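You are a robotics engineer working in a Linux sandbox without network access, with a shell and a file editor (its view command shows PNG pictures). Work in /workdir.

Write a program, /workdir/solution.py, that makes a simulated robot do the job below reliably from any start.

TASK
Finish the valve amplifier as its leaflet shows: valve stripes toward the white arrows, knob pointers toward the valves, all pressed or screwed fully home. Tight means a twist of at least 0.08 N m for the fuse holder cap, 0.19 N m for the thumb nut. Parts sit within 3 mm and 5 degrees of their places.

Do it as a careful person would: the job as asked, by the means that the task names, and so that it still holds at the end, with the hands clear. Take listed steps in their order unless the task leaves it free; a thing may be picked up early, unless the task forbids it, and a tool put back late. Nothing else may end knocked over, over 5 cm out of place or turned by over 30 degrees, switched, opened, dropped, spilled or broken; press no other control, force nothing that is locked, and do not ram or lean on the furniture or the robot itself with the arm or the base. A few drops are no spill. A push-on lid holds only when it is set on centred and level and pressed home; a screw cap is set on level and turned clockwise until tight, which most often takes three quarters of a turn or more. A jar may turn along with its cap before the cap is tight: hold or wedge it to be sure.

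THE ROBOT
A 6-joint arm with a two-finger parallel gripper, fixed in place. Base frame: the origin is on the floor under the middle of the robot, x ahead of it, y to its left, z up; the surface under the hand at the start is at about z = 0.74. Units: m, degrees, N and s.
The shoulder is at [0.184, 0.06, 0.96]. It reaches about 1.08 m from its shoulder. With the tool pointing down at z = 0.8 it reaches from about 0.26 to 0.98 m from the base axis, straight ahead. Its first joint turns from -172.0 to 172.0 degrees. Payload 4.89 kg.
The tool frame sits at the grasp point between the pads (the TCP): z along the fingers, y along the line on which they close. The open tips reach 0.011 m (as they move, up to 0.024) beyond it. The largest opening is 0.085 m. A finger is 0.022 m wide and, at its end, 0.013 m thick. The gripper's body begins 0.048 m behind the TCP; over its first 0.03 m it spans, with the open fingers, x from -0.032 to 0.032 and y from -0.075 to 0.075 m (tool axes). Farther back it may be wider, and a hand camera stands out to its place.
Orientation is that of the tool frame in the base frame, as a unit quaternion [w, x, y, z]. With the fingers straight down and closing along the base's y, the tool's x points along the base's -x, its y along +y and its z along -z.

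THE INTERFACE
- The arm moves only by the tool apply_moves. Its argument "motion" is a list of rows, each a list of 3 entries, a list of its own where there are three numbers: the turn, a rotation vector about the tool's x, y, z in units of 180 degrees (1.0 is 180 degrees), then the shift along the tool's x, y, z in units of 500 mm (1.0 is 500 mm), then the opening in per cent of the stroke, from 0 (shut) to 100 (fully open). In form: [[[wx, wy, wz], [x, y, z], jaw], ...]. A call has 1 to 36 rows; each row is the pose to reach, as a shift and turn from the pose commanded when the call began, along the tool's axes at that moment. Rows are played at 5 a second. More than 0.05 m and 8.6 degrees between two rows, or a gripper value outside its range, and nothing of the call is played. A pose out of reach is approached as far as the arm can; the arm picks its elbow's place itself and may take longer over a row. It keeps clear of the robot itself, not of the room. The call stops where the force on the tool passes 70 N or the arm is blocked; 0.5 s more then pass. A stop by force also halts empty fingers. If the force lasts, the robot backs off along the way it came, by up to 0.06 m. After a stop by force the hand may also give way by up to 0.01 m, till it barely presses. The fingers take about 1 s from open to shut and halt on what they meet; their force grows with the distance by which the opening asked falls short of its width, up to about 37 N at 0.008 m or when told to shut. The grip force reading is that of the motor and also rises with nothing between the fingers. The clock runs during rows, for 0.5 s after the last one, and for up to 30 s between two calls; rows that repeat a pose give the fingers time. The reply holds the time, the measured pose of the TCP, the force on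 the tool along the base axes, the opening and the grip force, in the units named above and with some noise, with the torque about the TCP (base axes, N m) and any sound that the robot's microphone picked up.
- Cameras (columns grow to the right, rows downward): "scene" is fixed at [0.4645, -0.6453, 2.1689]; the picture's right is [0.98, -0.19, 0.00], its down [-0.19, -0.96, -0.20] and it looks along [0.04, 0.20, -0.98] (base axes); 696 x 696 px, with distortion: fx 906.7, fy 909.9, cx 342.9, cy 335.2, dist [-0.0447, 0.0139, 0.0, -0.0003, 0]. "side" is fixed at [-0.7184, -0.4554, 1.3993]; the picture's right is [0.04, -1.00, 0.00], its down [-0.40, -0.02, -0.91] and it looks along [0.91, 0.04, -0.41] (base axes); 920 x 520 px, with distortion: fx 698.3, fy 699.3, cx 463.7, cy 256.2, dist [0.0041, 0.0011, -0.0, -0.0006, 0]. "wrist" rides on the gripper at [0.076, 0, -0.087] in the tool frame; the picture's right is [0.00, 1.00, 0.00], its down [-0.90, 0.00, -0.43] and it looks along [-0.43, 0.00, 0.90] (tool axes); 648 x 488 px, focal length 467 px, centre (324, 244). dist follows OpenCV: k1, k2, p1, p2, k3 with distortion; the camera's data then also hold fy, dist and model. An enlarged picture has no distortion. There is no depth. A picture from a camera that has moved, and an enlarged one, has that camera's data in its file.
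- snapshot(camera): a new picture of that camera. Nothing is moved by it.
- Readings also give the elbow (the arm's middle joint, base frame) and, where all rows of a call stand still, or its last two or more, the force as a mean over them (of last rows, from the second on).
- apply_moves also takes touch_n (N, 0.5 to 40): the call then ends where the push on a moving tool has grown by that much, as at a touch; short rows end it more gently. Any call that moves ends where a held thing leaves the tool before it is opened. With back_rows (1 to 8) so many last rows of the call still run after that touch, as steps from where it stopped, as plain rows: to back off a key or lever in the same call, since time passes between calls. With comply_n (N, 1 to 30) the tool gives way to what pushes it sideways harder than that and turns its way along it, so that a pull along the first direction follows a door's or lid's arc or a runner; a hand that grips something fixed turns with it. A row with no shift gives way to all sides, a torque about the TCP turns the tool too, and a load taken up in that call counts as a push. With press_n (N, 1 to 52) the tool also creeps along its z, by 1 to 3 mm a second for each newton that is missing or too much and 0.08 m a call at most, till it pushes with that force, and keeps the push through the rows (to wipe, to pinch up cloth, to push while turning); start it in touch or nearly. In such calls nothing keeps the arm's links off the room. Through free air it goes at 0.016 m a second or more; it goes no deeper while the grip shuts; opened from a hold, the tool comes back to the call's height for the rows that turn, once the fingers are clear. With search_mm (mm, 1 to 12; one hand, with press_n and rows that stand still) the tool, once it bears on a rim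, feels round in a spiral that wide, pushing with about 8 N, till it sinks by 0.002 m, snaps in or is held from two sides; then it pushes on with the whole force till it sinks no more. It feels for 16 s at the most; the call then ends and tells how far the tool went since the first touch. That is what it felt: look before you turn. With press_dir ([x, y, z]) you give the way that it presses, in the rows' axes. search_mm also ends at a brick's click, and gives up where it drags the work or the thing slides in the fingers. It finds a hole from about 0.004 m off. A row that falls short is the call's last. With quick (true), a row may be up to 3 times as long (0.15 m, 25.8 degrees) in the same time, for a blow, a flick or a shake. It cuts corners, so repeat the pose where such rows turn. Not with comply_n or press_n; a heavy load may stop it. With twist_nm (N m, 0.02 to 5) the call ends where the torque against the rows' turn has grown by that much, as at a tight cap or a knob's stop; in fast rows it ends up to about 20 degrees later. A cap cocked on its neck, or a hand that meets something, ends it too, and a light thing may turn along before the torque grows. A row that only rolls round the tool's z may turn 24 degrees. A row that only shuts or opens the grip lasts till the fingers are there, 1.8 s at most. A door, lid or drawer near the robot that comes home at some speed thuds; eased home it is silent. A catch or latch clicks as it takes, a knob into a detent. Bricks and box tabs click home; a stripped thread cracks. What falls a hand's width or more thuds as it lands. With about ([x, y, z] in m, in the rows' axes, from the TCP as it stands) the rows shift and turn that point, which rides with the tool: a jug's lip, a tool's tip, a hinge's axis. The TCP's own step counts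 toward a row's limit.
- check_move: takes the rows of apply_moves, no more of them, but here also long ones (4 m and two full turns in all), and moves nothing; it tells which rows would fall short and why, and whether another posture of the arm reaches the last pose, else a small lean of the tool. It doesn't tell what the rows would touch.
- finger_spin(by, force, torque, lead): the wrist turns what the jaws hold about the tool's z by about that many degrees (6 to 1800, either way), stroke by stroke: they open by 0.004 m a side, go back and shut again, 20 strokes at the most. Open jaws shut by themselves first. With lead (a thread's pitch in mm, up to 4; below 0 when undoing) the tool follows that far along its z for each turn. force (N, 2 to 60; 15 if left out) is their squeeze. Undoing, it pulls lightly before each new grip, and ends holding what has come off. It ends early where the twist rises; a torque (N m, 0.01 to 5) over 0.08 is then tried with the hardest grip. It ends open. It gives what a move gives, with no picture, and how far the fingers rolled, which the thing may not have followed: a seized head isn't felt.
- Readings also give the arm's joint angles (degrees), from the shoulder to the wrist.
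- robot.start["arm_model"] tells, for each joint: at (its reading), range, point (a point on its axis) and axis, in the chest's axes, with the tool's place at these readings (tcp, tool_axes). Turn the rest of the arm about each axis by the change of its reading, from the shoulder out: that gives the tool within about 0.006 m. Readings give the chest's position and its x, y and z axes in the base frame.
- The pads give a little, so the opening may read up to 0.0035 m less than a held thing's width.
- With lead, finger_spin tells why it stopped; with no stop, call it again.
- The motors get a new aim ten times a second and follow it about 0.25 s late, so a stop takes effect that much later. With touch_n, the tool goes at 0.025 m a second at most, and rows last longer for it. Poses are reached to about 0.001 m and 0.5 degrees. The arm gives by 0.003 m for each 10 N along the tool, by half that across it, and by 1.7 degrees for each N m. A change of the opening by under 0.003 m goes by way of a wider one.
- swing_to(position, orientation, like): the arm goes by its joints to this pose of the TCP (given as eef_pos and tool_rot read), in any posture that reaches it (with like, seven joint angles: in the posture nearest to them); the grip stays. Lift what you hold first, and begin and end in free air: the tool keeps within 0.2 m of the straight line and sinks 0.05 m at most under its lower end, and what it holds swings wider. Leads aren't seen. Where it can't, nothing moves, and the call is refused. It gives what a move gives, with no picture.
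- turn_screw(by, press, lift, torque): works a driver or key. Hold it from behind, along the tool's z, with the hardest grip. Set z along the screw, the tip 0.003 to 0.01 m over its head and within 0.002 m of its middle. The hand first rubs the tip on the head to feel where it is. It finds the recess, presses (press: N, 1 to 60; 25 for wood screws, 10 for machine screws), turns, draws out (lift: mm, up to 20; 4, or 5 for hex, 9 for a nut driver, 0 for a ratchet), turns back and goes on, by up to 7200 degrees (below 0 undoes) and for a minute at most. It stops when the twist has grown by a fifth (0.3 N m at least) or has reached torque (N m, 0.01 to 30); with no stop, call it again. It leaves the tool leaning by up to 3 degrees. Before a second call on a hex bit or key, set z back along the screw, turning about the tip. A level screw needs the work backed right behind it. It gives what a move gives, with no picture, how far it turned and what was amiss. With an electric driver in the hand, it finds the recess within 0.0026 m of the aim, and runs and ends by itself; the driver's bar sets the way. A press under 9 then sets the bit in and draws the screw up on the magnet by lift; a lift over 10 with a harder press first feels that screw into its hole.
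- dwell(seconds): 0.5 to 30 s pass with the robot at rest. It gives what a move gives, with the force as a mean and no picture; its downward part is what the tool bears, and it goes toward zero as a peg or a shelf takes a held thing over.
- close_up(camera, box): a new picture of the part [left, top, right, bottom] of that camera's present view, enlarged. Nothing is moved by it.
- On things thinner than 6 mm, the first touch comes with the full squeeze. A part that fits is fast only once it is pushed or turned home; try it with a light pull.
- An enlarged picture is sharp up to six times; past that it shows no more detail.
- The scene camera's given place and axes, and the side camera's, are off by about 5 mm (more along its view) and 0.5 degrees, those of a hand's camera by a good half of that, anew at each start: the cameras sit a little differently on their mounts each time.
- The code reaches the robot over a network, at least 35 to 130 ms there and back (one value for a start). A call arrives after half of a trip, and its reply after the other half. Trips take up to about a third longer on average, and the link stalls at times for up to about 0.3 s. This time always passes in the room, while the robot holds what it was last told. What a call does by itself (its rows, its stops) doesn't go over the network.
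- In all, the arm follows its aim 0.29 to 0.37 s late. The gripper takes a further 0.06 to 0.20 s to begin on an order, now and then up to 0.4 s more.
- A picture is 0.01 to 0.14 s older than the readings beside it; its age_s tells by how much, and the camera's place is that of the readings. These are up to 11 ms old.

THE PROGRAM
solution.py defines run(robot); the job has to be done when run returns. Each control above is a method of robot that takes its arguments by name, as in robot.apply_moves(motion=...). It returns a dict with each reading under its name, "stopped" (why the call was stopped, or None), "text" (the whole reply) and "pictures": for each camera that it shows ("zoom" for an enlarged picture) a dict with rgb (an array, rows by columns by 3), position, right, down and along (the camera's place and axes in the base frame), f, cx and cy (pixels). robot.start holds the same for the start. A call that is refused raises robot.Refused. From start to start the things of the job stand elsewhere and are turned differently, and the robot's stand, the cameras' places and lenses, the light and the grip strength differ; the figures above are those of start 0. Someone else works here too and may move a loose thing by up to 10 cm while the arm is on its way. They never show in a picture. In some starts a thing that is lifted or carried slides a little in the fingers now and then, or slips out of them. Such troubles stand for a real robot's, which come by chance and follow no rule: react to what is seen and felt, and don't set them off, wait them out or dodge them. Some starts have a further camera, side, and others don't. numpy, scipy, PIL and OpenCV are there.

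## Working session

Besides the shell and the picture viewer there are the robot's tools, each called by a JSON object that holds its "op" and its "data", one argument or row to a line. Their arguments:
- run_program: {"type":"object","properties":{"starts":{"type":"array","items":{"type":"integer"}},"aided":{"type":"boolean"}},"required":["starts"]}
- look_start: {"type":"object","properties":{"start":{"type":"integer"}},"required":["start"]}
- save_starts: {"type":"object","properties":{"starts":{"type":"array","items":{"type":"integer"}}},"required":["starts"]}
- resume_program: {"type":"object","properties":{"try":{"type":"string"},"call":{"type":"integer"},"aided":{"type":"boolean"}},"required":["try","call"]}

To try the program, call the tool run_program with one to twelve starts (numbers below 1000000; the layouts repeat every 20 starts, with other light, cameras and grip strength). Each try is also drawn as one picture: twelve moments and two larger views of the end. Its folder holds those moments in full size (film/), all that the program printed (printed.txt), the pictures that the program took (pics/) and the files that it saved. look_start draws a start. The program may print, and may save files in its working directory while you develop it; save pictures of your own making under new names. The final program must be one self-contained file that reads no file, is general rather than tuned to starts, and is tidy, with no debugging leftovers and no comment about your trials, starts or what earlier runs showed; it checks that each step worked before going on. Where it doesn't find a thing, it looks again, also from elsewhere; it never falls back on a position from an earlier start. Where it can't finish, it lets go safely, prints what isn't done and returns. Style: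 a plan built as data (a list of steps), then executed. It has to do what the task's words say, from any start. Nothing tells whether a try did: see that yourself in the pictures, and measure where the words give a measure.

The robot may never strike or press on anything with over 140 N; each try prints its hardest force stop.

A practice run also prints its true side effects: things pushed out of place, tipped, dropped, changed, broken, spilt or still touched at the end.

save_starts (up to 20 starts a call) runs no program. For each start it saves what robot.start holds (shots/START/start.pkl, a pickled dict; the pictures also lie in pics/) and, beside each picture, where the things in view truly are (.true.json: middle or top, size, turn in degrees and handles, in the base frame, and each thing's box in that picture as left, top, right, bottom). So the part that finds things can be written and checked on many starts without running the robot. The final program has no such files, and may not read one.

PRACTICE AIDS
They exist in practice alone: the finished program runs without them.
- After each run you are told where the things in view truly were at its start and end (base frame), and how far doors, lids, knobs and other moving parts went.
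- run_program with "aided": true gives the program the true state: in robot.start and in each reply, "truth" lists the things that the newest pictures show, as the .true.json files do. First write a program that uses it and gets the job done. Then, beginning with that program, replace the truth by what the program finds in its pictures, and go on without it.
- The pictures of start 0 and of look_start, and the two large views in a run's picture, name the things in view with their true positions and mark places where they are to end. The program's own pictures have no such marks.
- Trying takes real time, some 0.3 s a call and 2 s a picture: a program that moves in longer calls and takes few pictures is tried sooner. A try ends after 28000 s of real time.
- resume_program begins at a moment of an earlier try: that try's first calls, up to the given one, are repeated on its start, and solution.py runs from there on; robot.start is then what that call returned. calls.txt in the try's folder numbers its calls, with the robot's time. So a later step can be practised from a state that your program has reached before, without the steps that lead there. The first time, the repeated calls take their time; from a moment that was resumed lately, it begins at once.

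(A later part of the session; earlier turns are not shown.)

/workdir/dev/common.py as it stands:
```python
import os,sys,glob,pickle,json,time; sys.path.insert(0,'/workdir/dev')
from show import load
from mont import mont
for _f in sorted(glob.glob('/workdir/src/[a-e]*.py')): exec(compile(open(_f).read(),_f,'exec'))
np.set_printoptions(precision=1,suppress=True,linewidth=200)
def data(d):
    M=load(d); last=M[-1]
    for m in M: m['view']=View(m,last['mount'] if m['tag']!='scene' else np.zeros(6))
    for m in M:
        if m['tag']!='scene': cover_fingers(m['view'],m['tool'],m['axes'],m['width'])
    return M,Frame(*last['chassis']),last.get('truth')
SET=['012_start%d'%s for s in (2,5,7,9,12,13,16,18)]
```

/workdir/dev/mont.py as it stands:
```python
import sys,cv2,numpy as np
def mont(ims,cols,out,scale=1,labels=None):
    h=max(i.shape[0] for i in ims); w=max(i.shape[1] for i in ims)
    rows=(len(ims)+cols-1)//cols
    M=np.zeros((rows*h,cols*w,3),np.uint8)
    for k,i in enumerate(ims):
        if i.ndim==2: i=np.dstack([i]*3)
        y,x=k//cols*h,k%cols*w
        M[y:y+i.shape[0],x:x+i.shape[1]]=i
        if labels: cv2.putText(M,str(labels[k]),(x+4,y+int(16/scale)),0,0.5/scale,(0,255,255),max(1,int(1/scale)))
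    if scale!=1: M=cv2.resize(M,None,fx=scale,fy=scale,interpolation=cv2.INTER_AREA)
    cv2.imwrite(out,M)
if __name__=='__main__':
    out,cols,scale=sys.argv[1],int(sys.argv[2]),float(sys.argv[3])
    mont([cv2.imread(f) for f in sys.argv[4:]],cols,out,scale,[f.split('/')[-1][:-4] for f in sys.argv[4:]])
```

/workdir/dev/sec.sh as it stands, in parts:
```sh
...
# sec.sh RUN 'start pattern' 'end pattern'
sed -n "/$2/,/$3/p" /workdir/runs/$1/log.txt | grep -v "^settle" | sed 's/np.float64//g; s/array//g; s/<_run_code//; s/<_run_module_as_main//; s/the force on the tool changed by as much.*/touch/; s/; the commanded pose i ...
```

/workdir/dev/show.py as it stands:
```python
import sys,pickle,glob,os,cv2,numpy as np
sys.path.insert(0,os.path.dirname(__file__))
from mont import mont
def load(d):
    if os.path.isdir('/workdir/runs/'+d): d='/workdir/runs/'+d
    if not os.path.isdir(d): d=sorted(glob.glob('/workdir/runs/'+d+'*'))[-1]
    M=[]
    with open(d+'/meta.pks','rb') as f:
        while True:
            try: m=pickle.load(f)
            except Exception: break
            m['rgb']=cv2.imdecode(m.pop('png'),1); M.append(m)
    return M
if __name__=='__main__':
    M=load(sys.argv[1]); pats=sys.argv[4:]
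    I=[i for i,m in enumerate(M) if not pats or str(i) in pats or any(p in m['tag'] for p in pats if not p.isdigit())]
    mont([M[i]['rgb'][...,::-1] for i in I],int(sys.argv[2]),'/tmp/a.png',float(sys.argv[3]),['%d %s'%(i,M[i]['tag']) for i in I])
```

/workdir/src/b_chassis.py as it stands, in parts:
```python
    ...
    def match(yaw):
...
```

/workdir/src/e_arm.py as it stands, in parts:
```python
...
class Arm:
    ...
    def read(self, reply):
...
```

{"op": "run_program", "data": {
  "starts": [0,1,2,3,4,5],
  "aided": true
}}

```text
start 0: the program ran to its end; ended at 791 s after 437 calls; force stops 0; side effects: none; picture: runs/021_start0/film.png
truly, at the start (base frame, m): amplifier chassis middle [0.527, -0.407, 0.841], turned -147.0 degrees; fuse middle [0.571, -0.081, 0.76], turned -133.0 degrees; valve guard middle [0.802, -0.134, 0.747], turned -41.0 degrees; short preamp valve middle [0.608, -0.117, 0.785], turned -118.0 degrees; valve shield can middle [0.42, -0.634, 0.782], turned -123.0 degrees; short preamp valve middle [0.69, -0.194, 0.785], turned -153.0 degrees; valve shield can middle [0.386, -0.705, 0.782], turned -139.0 degrees; tall power valve middle [0.649, -0.155, 0.796], turned -158.0 degrees; tall power valve middle [0.771, -0.271, 0.796], turned -123.0 degrees; bulbous rectifier valve middle [0.73, -0.232, 0.802], turned -103.0 degrees; pointer knob middle [0.305, -0.351, 0.749], turned -106.0 degrees; pointer knob middle [0.233, -0.644, 0.749], turned -138.0 degrees; pointer knob middle [0.232, -0.424, 0.749], turned -108.0 degrees; pointer knob middle [0.201, -0.57, 0.749], turned -71.0 degrees; lamp jewel middle [0.288, -0.406, 0.75], turned -127.0 degrees; fuse holder cap middle [0.292, -0.609, 0.755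], turned -100.0 degrees
truly, at the end (base frame, m): amplifier chassis middle [0.527, -0.407, 0.841], turned -147.0 degrees; fuse middle [0.308, -0.473, 0.743], turned -139.0 degrees; valve guard middle [0.824, -0.113, 0.747], turned -34.0 degrees; short preamp valve middle [0.611, -0.346, 0.842], turned -146.0 degrees; valve shield can middle [0.474, -0.609, 0.759], turned -66.0 degrees; short preamp valve middle [0.568, -0.375, 0.842], turned -146.0 degrees; valve shield can middle [0.385, -0.705, 0.782], turned -133.0 degrees; tall power valve middle [0.524, -0.403, 0.853], turned -147.0 degrees; tall power valve middle [0.459, -0.484, 0.818], turned 123.0 degrees; bulbous rectifier valve middle [0.692, -0.29, 0.758], turned 25.0 degrees; pointer knob middle [0.3, -0.386, 0.752], turned -63.0 degrees; pointer knob middle [0.558, -0.313, 0.815], turned -147.0 degrees; pointer knob middle [0.154, -0.485, 0.749], turned -104.0 degrees; pointer knob middle [0.602, -0.284, 0.815], turned -147.0 degrees; lamp jewel middle [0.288, -0.406, 0.75], turned -127.0 degrees; fuse holder cap middle [0.341, -0.495, 0.755], turned 151.0 degrees
tall valve from [ 52.   0. 306.] -> tall powe [100.  31.  78.] tilt 90 yaw -90
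. tall valve [ 52.   0. 306.]
rectifier valve from [-266.  -30.  156.] -> bulbous r [-202.   -3.   18.] tilt 88 yaw 171
. rectifier valve [-266.  -30.  156.]
shield can from [214. 135. 215.] -> valve shi [156. 144.  19.] tilt 90 yaw 80
. shield can [214. 135. 215.]
. shield can [282. 176. 133.]
failed black knob Trouble('the black knob is not where it was seen')
red knob from [ 155. -164.  175.] -> pointer k [ 179. -136.   12.] tilt 90 yaw 83
red knob from [ 155. -164.  175.] -> pointer k [ 355. -135.    9.] tilt 0 yaw 42
. red knob [ 155. -164.  175.]
failed lamp jewel Trouble('the fingers met something beside the lamp jewel')
fuse from [135. -57. 267.] -> fuse [220. -61.   3.] tilt 90 yaw 7
. fuse [135. -57. 267.]
fuse holder cap from [175. -33. 258.] -> fuse hold [204. -24.  15.] tilt 0 yaw -62
. fuse holder cap [175. -33. 258.]
valve guard from [-76. -15. 246.] -> valve gua [-409.  -78.    7.] tilt 0 yaw 112
. valve guard [-76. -15. 246.]
. thumb nut [349. 107. 210.]
. thumb nut [216.  57. 250.]

start 1: the program ran to its end; ended at 783 s after 432 calls; force stops 0; side effects: none; picture: runs/021_start1/film.png
truly, at the start (base frame, m): amplifier chassis middle [0.479, -0.37, 0.841], turned -128.0 degrees; fuse middle [0.565, -0.114, 0.76], turned -133.0 degrees; valve guard middle [0.808, -0.141, 0.747], turned -49.0 degrees; short preamp valve middle [0.603, -0.15, 0.785], turned -118.0 degrees; valve shield can middle [0.43, -0.686, 0.782], turned -146.0 degrees; short preamp valve middle [0.685, -0.226, 0.785], turned -153.0 degrees; valve shield can middle [0.364, -0.621, 0.782], turned -132.0 degrees; tall power valve middle [0.644, -0.188, 0.796], turned -158.0 degrees; tall power valve middle [0.767, -0.302, 0.796], turned -123.0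 degrees; bulbous rectifier valve middle [0.726, -0.264, 0.802], turned -103.0 degrees; pointer knob middle [0.221, -0.425, 0.749], turned -105.0 degrees; pointer knob middle [0.157, -0.521, 0.749], turned -167.0 degrees; pointer knob middle [0.267, -0.531, 0.749], turned -114.0 degrees; pointer knob middle [0.201, -0.488, 0.749], turned -127.0 degrees; lamp jewel middle [0.304, -0.561, 0.75], turned -153.0 degrees; fuse holder cap middle [0.233, -0.629, 0.755], turned -144.0 degrees
truly, at the end (base frame, m): amplifier chassis middle [0.479, -0.37, 0.841], turned -128.0 degrees; fuse middle [0.505, -0.186, 0.743], turned 103.0 degrees; valve guard middle [0.71, -0.287, 0.767], turned -95.0 degrees; short preamp valve middle [0.582, -0.203, 0.755], turned -133.0 degrees; valve shield can middle [0.619, -0.212, 0.783], turned 20.0 degrees; short preamp valve middle [0.507, -0.326, 0.842], turned -128.0 degrees; valve shield can middle [0.507, -0.326, 0.844], turned -132.0 degrees; tall power valve middle [0.643, -0.186, 0.796], turned -160.0 degrees; tall power valve middle [0.767, -0.302, 0.796], turned -123.0 degrees; bulbous rectifier valve middle [0.411, -0.449, 0.859], turned -129.0 degrees; pointer knob middle [0.186, -0.466, 0.749], turned 70.0 degrees; pointer knob middle [0.446, -0.311, 0.815], turned -128.0 degrees; pointer knob middle [0.478, -0.27, 0.815], turned -129.0 degrees; pointer knob middle [0.201, -0.494, 0.749], turned -124.0 degrees; lamp jewel middle [0.38, -0.396, 0.812], turned -88.0 degrees; fuse holder cap middle [0.233, -0.652, 0.751], turned 180.0 degrees
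short valve from [-213.  -25.  288.] -> short pre [-201.  -17.   15.] tilt 91 yaw 0
. short valve [-213.  -25.  288.]
. tall valve [-244.   23.  159.]
. tall valve [-230.  190.  159.]
shield can from [-72.  13. 296.] -> valve shi [-211.   19.   43.] tilt 95 yaw 144
. shield can [-72.  13. 296.]
red knob from [ 203. -164.  216.] -> pointer k [ 256. -165.    9.] tilt 180 yaw -161
red knob from [ 203. -164.  216.] -> pointer k [ 268. -137.    9.] tilt 0 yaw 4
. red knob [ 203. -164.  216.]
failed red knob Trouble('the fingers met something beside the red knob')
fuse from [-81. -72. 267.] -> fuse [-162.  -87.    3.] tilt 90 yaw -128
. fuse [-81. -72. 267.]
fuse holder cap from [356. -30. 137.] -> fuse hold [373. -14.  11.] tilt 90 yaw -51
. fuse holder cap [356. -30. 137.]
valve guard from [-115.   37.  246.] -> valve gua [-208.  137.   27.] tilt 0 yaw 33
. valve guard [-115.   37.  246.]
. thumb nut [284.  53. 250.]
. thumb nut [174.  62. 250.]

start 2: the program ran to its end; ended at 837 s after 472 calls; force stops 1, the hardest at 77 N; side effects: none; picture: runs/021_start2/film.png
truly, at the start (base frame, m): amplifier chassis middle [0.474, -0.365, 0.841], turned -151.0 degrees; fuse middle [0.659, -0.169, 0.76], turned -134.0 degrees; valve guard middle [0.804, -0.163, 0.747], turned -37.0 degrees; short preamp valve middle [0.696, -0.205, 0.785], turned -119.0 degrees; valve shield can middle [0.398, -0.66, 0.782], turned -134.0 degrees; short preamp valve middle [0.777, -0.283, 0.785], turned -154.0 degrees; valve shield can middle [0.339, -0.711, 0.782], turned -118.0 degrees; tall power valve middle [0.737, -0.244, 0.796], turned -159.0 degrees; tall power valve middle [0.858, -0.36, 0.796], turned -124.0 degrees; bulbous rectifier valve middle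 [0.817, -0.321, 0.802], turned -104.0 degrees; pointer knob middle [0.219, -0.449, 0.749], turned -126.0 degrees; pointer knob middle [0.176, -0.477, 0.749], turned 171.0 degrees; pointer knob middle [0.266, -0.5, 0.749], turned -149.0 degrees; pointer knob middle [0.169, -0.542, 0.749], turned -108.0 degrees; lamp jewel middle [0.241, -0.536, 0.75], turned -116.0 degrees; fuse holder cap middle [0.28, -0.583, 0.755], turned -122.0 degrees
truly, at the end (base frame, m): amplifier chassis middle [0.474, -0.365, 0.841], turned -151.0 degrees; fuse middle [0.562, -0.273, 0.805], turned 73.0 degrees; valve guard middle [0.805, -0.16, 0.747], turned -35.0 degrees; short preamp valve middle [0.562, -0.309, 0.842], turned -150.0 degrees; valve shield can middle [0.516, -0.335, 0.844], turned 176.0 degrees; short preamp valve middle [0.776, -0.283, 0.785], turned -148.0 degrees; valve shield can middle [0.341, -0.709, 0.782], turned -116.0 degrees; tall power valve middle [0.697, -0.299, 0.756], turned 86.0 degrees; tall power valve middle [0.426, -0.386, 0.853], turned -151.0 degrees; bulbous rectifier valve middle [0.441, -0.289, 0.821], turned 30.0 degrees; pointer knob middle [0.415, -0.341, 0.814], turned 143.0 degrees; pointer knob middle [0.511, -0.272, 0.815], turned -151.0 degrees; pointer knob middle [0.481, -0.293, 0.813], turned -149.0 degrees; pointer knob middle [0.556, -0.247, 0.815], turned -150.0 degrees; lamp jewel middle [0.372, -0.351, 0.812], turned -116.0 degrees; fuse holder cap middle [0.29, -0.55, 0.755], turned -145.0 degrees
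short valve from [-305.   83.  251.] -> short pre [-304.   84.   45.] tilt 0 yaw 2
. short valve [-305.   83.  251.]
tall valve from [-247.   25.  306.] -> tall powe [-227.   59.   16.] tilt 90 yaw -123
. tall valve [-247.   25.  306.]
rectifier valve from [-108.   68.  302.] -> bulbous r [ -2. -69.  80.] tilt 88 yaw -173
. rectifier valve [-108.   68.  302.]
. shield can [262. 224. 296.]
failed black knob Trouble('the fingers met something beside the black knob')
failed red knob Trouble('the fingers met something beside the red knob')
fuse from [-83. -66. 267.] -> fuse [-123.  -30.   65.] tilt 90 yaw -136
. fuse [-83. -66. 267.]
fuse holder cap from [251.  72. 258.] -> fuse hold [251.  77.  15.] tilt 0 yaw 5
. fuse holder cap [251.  72. 258.]
. valve guard [-387.   -7.  207.]
. thumb nut [120. 103. 250.]
. thumb nut [160.  30. 250.]

start 3: the program ran to its end; ended at 849 s after 486 calls; force stops 0; side effects: none; picture: runs/021_start3/film.png
truly, at the start (base frame, m): amplifier chassis middle [0.539, -0.305, 0.841], turned -97.0 degrees; fuse middle [0.48, -0.045, 0.76], turned -93.0 degrees; valve guard middle [0.549, 0.069, 0.747], turned -4.0 degrees; short preamp valve middle [0.532, -0.048, 0.785], turned -78.0 degrees; valve shield can middle [0.581, -0.643, 0.782], turned -94.0 degrees; short preamp valve middle [0.644, -0.053, 0.785], turned -113.0 degrees; valve shield can middle [0.695, -0.551, 0.782], turned -117.0 degrees; tall power valve middle [0.588, -0.05, 0.796], turned -118.0 degrees; tall power valve middle [0.756, -0.059, 0.796], turned -83.0 degrees; bulbous rectifier valve middle [0.7, -0.056, 0.802], turned -63.0 degrees; pointer knob middle [0.522, -0.631, 0.749], turned -57.0 degrees; pointer knob middle [0.394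, -0.524, 0.749], turned -93.0 degrees; pointer knob middle [0.44, -0.591, 0.749], turned -103.0 degrees; pointer knob middle [0.414, -0.659, 0.749], turned -52.0 degrees; lamp jewel middle [0.507, -0.566, 0.75], turned -63.0 degrees; fuse holder cap middle [0.521, -0.688, 0.755], turned -109.0 degrees
truly, at the end (base frame, m): amplifier chassis middle [0.539, -0.305, 0.841], turned -97.0 degrees; fuse middle [0.469, 0.015, 0.743], turned 42.0 degrees; valve guard middle [0.551, 0.029, 0.757], turned -17.0 degrees; short preamp valve middle [0.547, -0.201, 0.842], turned -98.0 degrees; valve shield can middle [0.541, -0.252, 0.844], turned -143.0 degrees; short preamp valve middle [0.503, -0.328, 0.822], turned 87.0 degrees; valve shield can middle [0.723, -0.436, 0.782], turned -118.0 degrees; tall power valve middle [0.481, -0.293, 0.818], turned -60.0 degrees; tall power valve middle [0.528, -0.356, 0.853], turned -97.0 degrees; bulbous rectifier valve middle [0.739, -0.232, 0.759], turned -32.0 degrees; pointer knob middle [0.517, -0.626, 0.752], turned -114.0 degrees; pointer knob middle [0.384, -0.427, 0.749], turned -93.0 degrees; pointer knob middle [0.496, -0.525, 0.749], turned -112.0 degrees; pointer knob middle [0.494, -0.168, 0.815], turned -96.0 degrees; lamp jewel middle [0.466, -0.359, 0.812], turned -27.0 degrees; fuse holder cap middle [0.385, -0.533, 0.751], turned 94.0 degrees
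short valve from [-52.  -0. 288.] -> short pre [ 23. -26.  81.] tilt 79 yaw 156
. short valve [-52.  -0. 288.]
failed tall valve Trouble('the fingers missed the tall valve')
rectifier valve from [ 63.  15. 302.] -> tall powe [-14. -40.  79.] tilt 91 yaw 27
rectifier valve from [ 63.  15. 302.] -> bulbous r [-97. 195.  19.] tilt 85 yaw 65
. rectifier valve [ 63.  15. 302.]
shield can from [ 88. 111. 296.] -> valve shi [107. 205.  42.] tilt 180 yaw -20
. shield can [ 88. 111. 296.]
black knob from [297. -58. 256.] -> pointer k [224. -10.   9.] tilt 0 yaw -14
. black knob [297. -58. 256.]
failed black knob Trouble('the black knob is not where it was seen')
red knob from [326.  29. 216.] -> pointer k [321.  24.  12.] tilt 90 yaw -16
red knob from [326.  29. 216.] -> pointer k [ 140. -133.    9.] tilt 0 yaw 4
. red knob [326.  29. 216.]
lamp jewel from [ 82. -57. 253.] -> lamp jewe [ 63. -60.  72.] tilt 0 yaw 70
. lamp jewel [ 82. -57. 253.]
fuse from [-250.  -86.  267.] -> fuse [-309. -104.    3.] tilt 90 yaw 139
. fuse [-250.  -86.  267.]
fuse holder cap from [222. -25. 258.] -> fuse hold [ 245. -119.   11.] tilt 90 yaw -168
. fuse holder cap [222. -25. 258.]
valve guard from [-310.  -26.  246.] -> valve gua [-333.  -24.   17.] tilt 23 yaw 80
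. valve guard [-310.  -26.  246.]
. thumb nut [-150.    0.  250.]
. thumb nut [166.  17. 250.]

start 4: the program ran to its end; ended at 890 s after 478 calls; force stops 0; side effects: amp fuse cap on the floor; picture: runs/021_start4/film.png
truly, at the start (base frame, m): amplifier chassis middle [0.541, -0.396, 0.841], turned -135.0 degrees; fuse middle [0.596, -0.121, 0.76], turned -134.0 degrees; valve guard middle [0.779, -0.186, 0.747], turned -46.0 degrees; short preamp valve middle [0.634, -0.158, 0.785], turned -119.0 degrees; valve shield can middle [0.409, -0.658, 0.782], turned -145.0 degrees; short preamp valve middle [0.714, -0.236, 0.785], turned -154.0 degrees; valve shield can middle [0.396, -0.738, 0.782], turned -101.0 degrees; tall power valve middle [0.674, -0.197, 0.796], turned -159.0 degrees; tall power valve middle [0.794, -0.314, 0.796], turned -124.0 degrees; bulbous rectifier valve middle [0.754, -0.275, 0.802], turned -104.0 degrees; pointer knob middle [0.333, -0.405, 0.749], turned -88.0 degrees; pointer knob middle [0.349, -0.508, 0.749], turned -145.0 degrees; pointer knob middle [0.244, -0.42, 0.749], turned -155.0 degrees; pointer knob middle [0.216, -0.491, 0.749], turned -124.0 degrees; lamp jewel middle [0.287, -0.581, 0.75], turned -160.0 degrees; fuse holder cap middle [0.241, -0.645, 0.755], turned -155.0 degrees
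truly, at the end (base frame, m): amplifier chassis middle [0.541, -0.396, 0.841], turned -135.0 degrees; fuse middle [0.451, -0.362, 0.805], turned -32.0 degrees; valve guard middle [0.804, -0.202, 0.76], turned -96.0 degrees; short preamp valve middle [0.629, -0.176, 0.775], turned 146.0 degrees; valve shield can middle [0.574, -0.356, 0.844], turned 165.0 degrees; short preamp valve middle [0.657, -0.237, 0.771], turned -133.0 degrees; valve shield can middle [0.617, -0.258, 0.821], turned -2.0 degrees; tall power valve middle [0.538, -0.393, 0.853], turned -135.0 degrees; tall power valve middle [0.774, -0.41, 0.756], turned 53.0 degrees; bulbous rectifier valve middle [0.464, -0.466, 0.859], turned -135.0 degrees; pointer knob middle [0.34, -0.356, 0.754], turned -28.0 degrees; pointer knob middle [0.516, -0.334, 0.815], turned -136.0 degrees; pointer knob middle [0.216, -0.411, 0.752], turned -110.0 degrees; pointer knob middle [0.573, -0.257, 0.813], turned -141.0 degrees; lamp jewel middle [0.289, -0.584, 0.75], turned -159.0 degrees; fuse holder cap middle [-0.304, -0.162, 0.011], turned 142.0 degrees
failed short valve Trouble('the arm was stopped on its way: out of reach, approached as far as the 
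short valve from [-199.   11.  288.] -> short pre [-217.  -84.   35.] tilt 91 yaw -56
short valve from [-199.   11.  288.] -> short pre [-196.   11.   45.] tilt 4 yaw -18
. short valve [-199.   11.  288.]
tall valve from [-237.  125.  159.] -> tall powe [-194.  122.   31.] tilt 115 yaw 156
. tall valve [-237.  125.  159.]
shield can from [-104.    0.  296.] -> valve shi [-156.  -42.   81.] tilt 90 yaw 128
. shield can [-104.    0.  296.]
failed red knob Trouble('the fingers met something beside the red knob')
black knob from [ 226. -188.   94.] -> pointer k [ 240. -214.   12.] tilt 90 yaw 25
black knob from [ 226. -188.   94.] -> pointer k [-122.  -70.   73.] tilt 8 yaw -5
. black knob [ 226. -188.   94.]
red knob from [ 153. -136.  216.] -> pointer k [ 113. -166.   14.] tilt 127 yaw 107
. red knob [ 153. -136.  216.]
. lamp jewel [310. -44. 132.]
fuse from [ 12. -88. 267.] -> fuse [ 39. -83.  65.] tilt 90 yaw 103
. fuse [ 12. -88. 267.]
fuse holder cap from [344. -36. 258.] -> fuse hold [ 432. -758. -729.] tilt 90 yaw -82
. fuse holder cap [344. -36. 258.]
valve guard from [-158.   12.  246.] -> valve gua [-324.   53.   20.] tilt 173 yaw 39
. valve guard [-158.   12.  246.]
failed thumb nut Trouble('the arm was stopped on its way: out of reach, approached as far as the 
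failed thumb nut Trouble('the fingers met something beside the thumb nut')

start 5: the program ran to its end; ended at 837 s after 455 calls; force stops 2, the hardest at 83 N; side effects: none; picture: runs/021_start5/film.png
truly, at the start (base frame, m): amplifier chassis middle [0.487, -0.402, 0.841], turned -127.0 degrees; fuse middle [0.59, -0.12, 0.76], turned -132.0 degrees; valve guard middle [0.792, -0.144, 0.747], turned -49.0 degrees; short preamp valve middle [0.628, -0.154, 0.785], turned -117.0 degrees; valve shield can middle [0.505, -0.616, 0.782], turned -122.0 degrees; short preamp valve middle [0.712, -0.229, 0.785], turned -152.0 degrees; valve shield can middle [0.403, -0.738, 0.782], turned -143.0 degrees; tall power valve middle [0.67, -0.191, 0.796], turned -157.0 degrees; tall power valve middle [0.796, -0.303, 0.796], turned -122.0 degrees; bulbous rectifier valve middle [0.754, -0.266, 0.802], turned -102.0 degrees; pointer knob middle [0.211, -0.471, 0.749], turned -100.0 degrees; pointer knob middle [0.151, -0.526, 0.749], turned -177.0 degrees; pointer knob middle [0.266, -0.498, 0.749], turned -127.0 degrees; pointer knob middle [0.181, -0.58, 0.749], turned -89.0 degrees; lamp jewel middle [0.394, -0.625, 0.75], turned -144.0 degrees; fuse holder cap middle [0.265, -0.602, 0.755], turned -146.0 degrees
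truly, at the end (base frame, m): amplifier chassis middle [0.487, -0.402, 0.841], turned -127.0 degrees; fuse middle [0.465, -0.291, 0.805], turned 117.0 degrees; valve guard middle [0.625, -0.222, 0.812], turned -95.0 degrees; short preamp valve middle [0.545, -0.316, 0.842], turned -127.0 degrees; valve shield can middle [0.53, -0.395, 0.848], turned -159.0 degrees; short preamp valve middle [0.514, -0.357, 0.842], turned -127.0 degrees; valve shield can middle [0.545, -0.316, 0.844], turned -54.0 degrees; tall power valve middle [0.671, -0.191, 0.796], turned -159.0 degrees; tall power valve middle [0.795, -0.303, 0.796], turned -122.0 degrees; bulbous rectifier valve middle [0.415, -0.432, 0.82], turned 148.0 degrees; pointer knob middle [0.215, -0.477, 0.749], turned -100.0 degrees; pointer knob middle [0.186, -0.595, 0.749], turned -171.0 degrees; pointer knob middle [0.453, -0.344, 0.815], turned -128.0 degrees; pointer knob middle [0.515, -0.261, 0.815], turned -127.0 degrees; lamp jewel middle [0.341, -0.405, 0.75], turned -31.0 degrees; fuse holder cap middle [0.307, -0.538, 0.755], turned 164.0 degrees
tall valve from [-279.   26.  159.] -> tall powe [-279.   26.   56.] tilt 0 yaw -32
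. tall valve [-279.   26.  159.]
. tall valve [-264.  193.  196.]
rectifier valve from [ 63.  15. 302.] -> bulbous r [ 71. -45.  84.] tilt 82 yaw 167
. rectifier valve [ 63.  15. 302.]
shield can from [-22.  21. 296.] -> valve shi [-31.  35. 108.] tilt 32 yaw -32
. shield can [-22.  21. 296.]
black knob from [ 300. -190.  175.] -> pointer k [ 335. -121.    9.] tilt 0 yaw -44
. black knob [ 300. -190.  175.]
red knob from [ 221. -174.  134.] -> pointer k [ 223. -168.    9.] tilt 0 yaw 26
. red knob [ 221. -174.  134.]
failed lamp jewel Trouble('the fingers met something beside the lamp jewel')
fuse from [-76. -69. 267.] -> fuse [-75. -79.  65.] tilt 90 yaw -116
. fuse [-76. -69. 267.]
fuse holder cap from [228. -55. 258.] -> fuse hold [217. -58.  15.] tilt 0 yaw -69
. fuse holder cap [228. -55. 258.]
valve guard from [-156.   38.  246.] -> valve gua [-226.    8.   72.] tilt 24 yaw 31
. valve guard [-156.   38.  246.]
. thumb nut [234. 144. 250.]
. thumb nut [238.  18. 250.]
```

```bash
cd /workdir && grep "hold guard" runs/01[5-9]_*/log.txt runs/02*/log.txt | sed 's/runs\///; s/\/log.txt//' | cut -c1-100; grep -n -B8 -A3 "DROP valve guard" runs/021_start0/log.txt | cut -c1-250;  grep -c "left the tool" runs/021*/log.txt; grep "left the tool" runs/021*/log.txt | cut -c1-220 | grep -v "^.*drop<"
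```

```text
015_start1:  * hold guard 0.63 [  0.3  -0.5 -22.7] -0.14
015_start10:  * hold guard 0.58 [  0.4   0.1 -22.4] 0.11
015_start2:  * hold guard 0.55 [ -0.7   0.1 -22.2] -0.03
015_start4:  * hold guard 0.57 [ -0.1  -0.1 -22.4] 0.03
015_start6:  * hold guard 0.64 [  0.1  -0.2 -23.7] -0.09
015_start8:  * hold guard 0.56 [  0.3  -0.  -22.8] -0.03
015_start9:  * hold guard 0.61 [  0.7   0.6 -23. ] -0.05
017_start23:  * hold guard 0.54 [ -0.7  -0.1 -22. ] -0.27
017_start25:  * hold guard 0.55 [  0.6  -0.1 -22.6] -0.22
017_start31:  * hold guard 0.64 [ -0.1  -0.2 -23.1] -0.11
017_start32:  * hold guard 0.47 [  0.1   0.3 -23.2] 0.27
017_start34:  * hold guard 0.60 [  0.3  -0.1 -22.4] -0.18
017_start35:  * hold guard 0.61 [  0.   -0.2 -22.7] 0.10
017_start39:  * hold guard 0.60 [ -0.1   0.2 -23.3] -0.20
019_start0:  * hold guard 0.49 [ -0.   -0.1 -23.9] -0.28
019_start1:  * hold guard 0.61 [ -0.1  -0.3 -22.4] -0.12
019_start2:  * hold guard 0.57 [ -0.5  -0.1 -23.2] -0.18
019_start25:  * hold guard 0.53 [ -0.6  -0.  -23. ] -0.04
019_start27:  * hold guard 0.51 [  0.2  -0.2 -22.6] -0.13
019_start37:  * hold guard 0.57 [  0.4   0.1 -22.3] -0.27
019_start4:  * hold guard 0.58 [  0.3   0.2 -23.2] 0.02
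019_start6:  * hold guard 0.61 [  0.3  -0.3 -22.9] -0.03
020_start40:  * hold guard 0.58 [  0.1   0.4 -22.4] 0.14
020_start43:  * hold guard 0.56 [  0.2   0.4 -23.6] -0.12
020_start45:  * hold guard 0.56 [  0.7  -0.1 -22.6] -0.01
020_start47:  * hold guard 0.51 [  0.4  -0.3 -23.7] 0.16
020_start48:  * hold guard 0.53 [ -0.   -0.2 -22.3] -0.45
020_start49:  * hold guard 0.58 [ -0.9   0.8 -23.1] -0.04
020_start50:  * hold guard 0.58 [ -0.8   0.5 -22.2] -0.20
020_start51:  * hold guard 0.62 [ -0.4  -0.1 -22.9] 0.22
020_start52:  * hold guard 0.50 [  1.    1.  -22.5] -0.12
020_start53:  * hold guard 0.53 [  0.1  -0.1 -22.9] 0.05
020_start56:  * hold guard 0.64 [  1.   -0.1 -22.4] 0.17
020_start58:  * hold guard 0.58 [  0.4   0.1 -22.7] 0.34
523-feel<close_on<take_guard t 672.9 [-380.8  -74.1   22.1] h 15.1 F [ 0.  -1.   0.4] Tz -0.03 w 66.2 0.0 
524-settle<close_on<take_guard t 673.9 [-381.4  -73.1   22.1] h 15.1 F [ 0.6 -0.3 -0.7] Tz -0.02 w 66.2 0.0 
525-settle<close_on<take_guard t 675.0 [-379.7  -71.7   23. ] h 15.1 F [ 1.  -0.3 -0.5] Tz -0.02 w 66.2 0.1 
526-settle<close_on<take_guard t 676.0 [-380.7  -72.5   21.8] h 15.1 F [ 0.3 -0.2  0.9] Tz 0.02 w 66.2 0.0 
527-set_jaw<close_on<take_guard t 677.8 [-380.7  -72.5   22. ] h 15.1 F [0.  0.1 0.4] Tz -0.03 w 54.1 36.5 
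528-move<take_guard<drop t 679.8 [-380.3  -73.2   52.5] h 15.1 F [ 0.4  0.7 -2.8] Tz 0.01 w 54.1 36.1 
529-drop<_run_code t 681.9 [-351.7  -65.3  242.9] h 20.7 F [ 0.3  2.7 -1.3] Tz -0.03 w 0.0 27.9 ['stopped in row 8: the held thing left the tool; the commanded pose is now the measured one']
530-drop<_run_code t 685.5 [-356.9  -65.   244.9] h 19.3 F [-0.1  0.5  0. ] Tz 0.02 w 0.0 27.8 
531:DROP valve guard at [-76.1 -14.5 245.7] 12 15
532-travel<go<drop t 687.0 [-356.7  -67.8  302.7] h 19.3 F [0.9 0.3 0.3] Tz 0.0 w 85.5 0.4 
533-travel<go<face t 690.4 [ -3.  -20.6 366.1] h -1.3 F [-0.4  0.9 -0.3] Tz 0.01 w 85.5 0.1 
534-  # picture 107 see<see_from<drop
runs/021_start0/log.txt:1
runs/021_start1/log.txt:0
runs/021_start2/log.txt:0
runs/021_start3/log.txt:1
runs/021_start4/log.txt:0
runs/021_start5/log.txt:0
```

```bash
cd /workdir && python3 dev/show.py 020_start49 2 0.95 100 101 108 109
```

```text
(no output)
```

View /tmp/a.png

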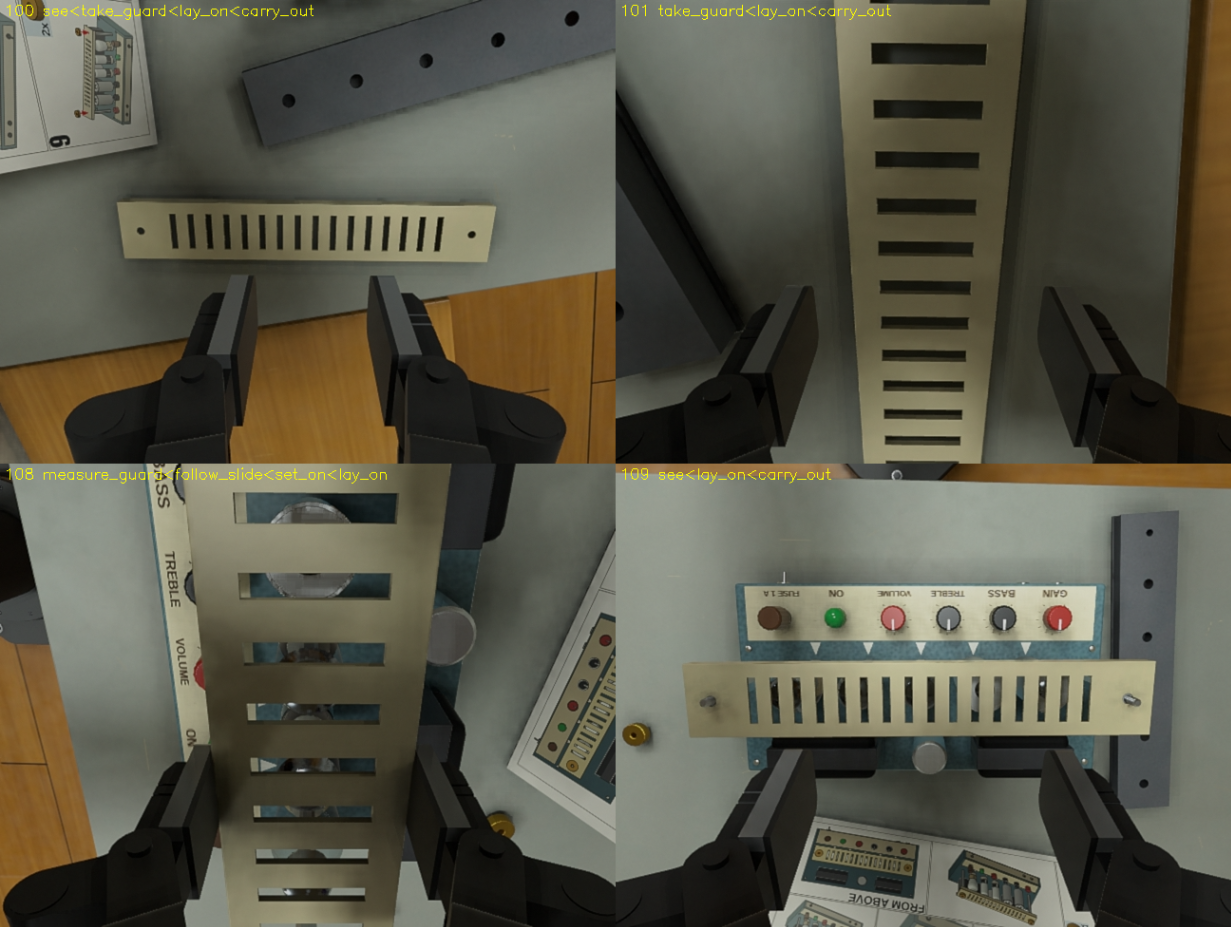

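```bash
cd /workdir && cat > dev/drops.py <<'EOF'
import re,sys
def drops(run):
    out=[]; L=open('/workdir/runs/%s/log.txt'%run).read().split('\n')
    for i,l in enumerate(L):
        if l.startswith('DROP'):
            pics=[int(m.group(1)) for m in (re.match(r'  # picture (\d+)',x) for x in L[i:i+16]) if m][:5]
            out.append((l[5:l.index(' at ')],pics))
    return out
EOF
cat > /tmp/s.py <<'EOF'
exec(open('/workdir/dev/common.py').read())
from drops import drops
ims=[];tags=[]
for s in range(6):
    r='021_start%d'%s; M=load(r)
    for k,p in drops(r):
        if k=='valve guard': ims.append(M[p[2]]['rgb'][...,::-1]); tags.append('%s %d'%(r,p[2]))
mont(ims,3,'/tmp/a.png',0.75,tags)
ims=[];tags=[]
for s in (0,1,2,3,5):
    r='021_start%d'%s; M=load(r)
    p=[p for k,p in drops(r) if k=='thumb nut'][-1]
    for j in (1,0): ims.append(M[p[j]]['rgb'][...,::-1]); tags.append('%s %d'%(r,p[j]))
mont(ims,4,'/tmp/b.png',0.75,tags)
EOF
python3 /tmp/s.py; cat dev/mont.py
```

```text
import sys,cv2,numpy as np
def mont(ims,cols,out,scale=1,labels=None):
    h=max(i.shape[0] for i in ims); w=max(i.shape[1] for i in ims)
    rows=(len(ims)+cols-1)//cols
    M=np.zeros((rows*h,cols*w,3),np.uint8)
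    for k,i in enumerate(ims):
        if i.ndim==2: i=np.dstack([i]*3)
        y,x=k//cols*h,k%cols*w
        M[y:y+i.shape[0],x:x+i.shape[1]]=i
        if labels: cv2.putText(M,str(labels[k]),(x+4,y+int(16/scale)),0,0.5/scale,(0,255,255),max(1,int(1/scale)))
    if scale!=1: M=cv2.resize(M,None,fx=scale,fy=scale,interpolation=cv2.INTER_AREA)
    cv2.imwrite(out,M)
if __name__=='__main__':
    out,cols,scale=sys.argv[1],int(sys.argv[2]),float(sys.argv[3])
    mont([cv2.imread(f) for f in sys.argv[4:]],cols,out,scale,[f.split('/')[-1][:-4] for f in sys.argv[4:]])
```

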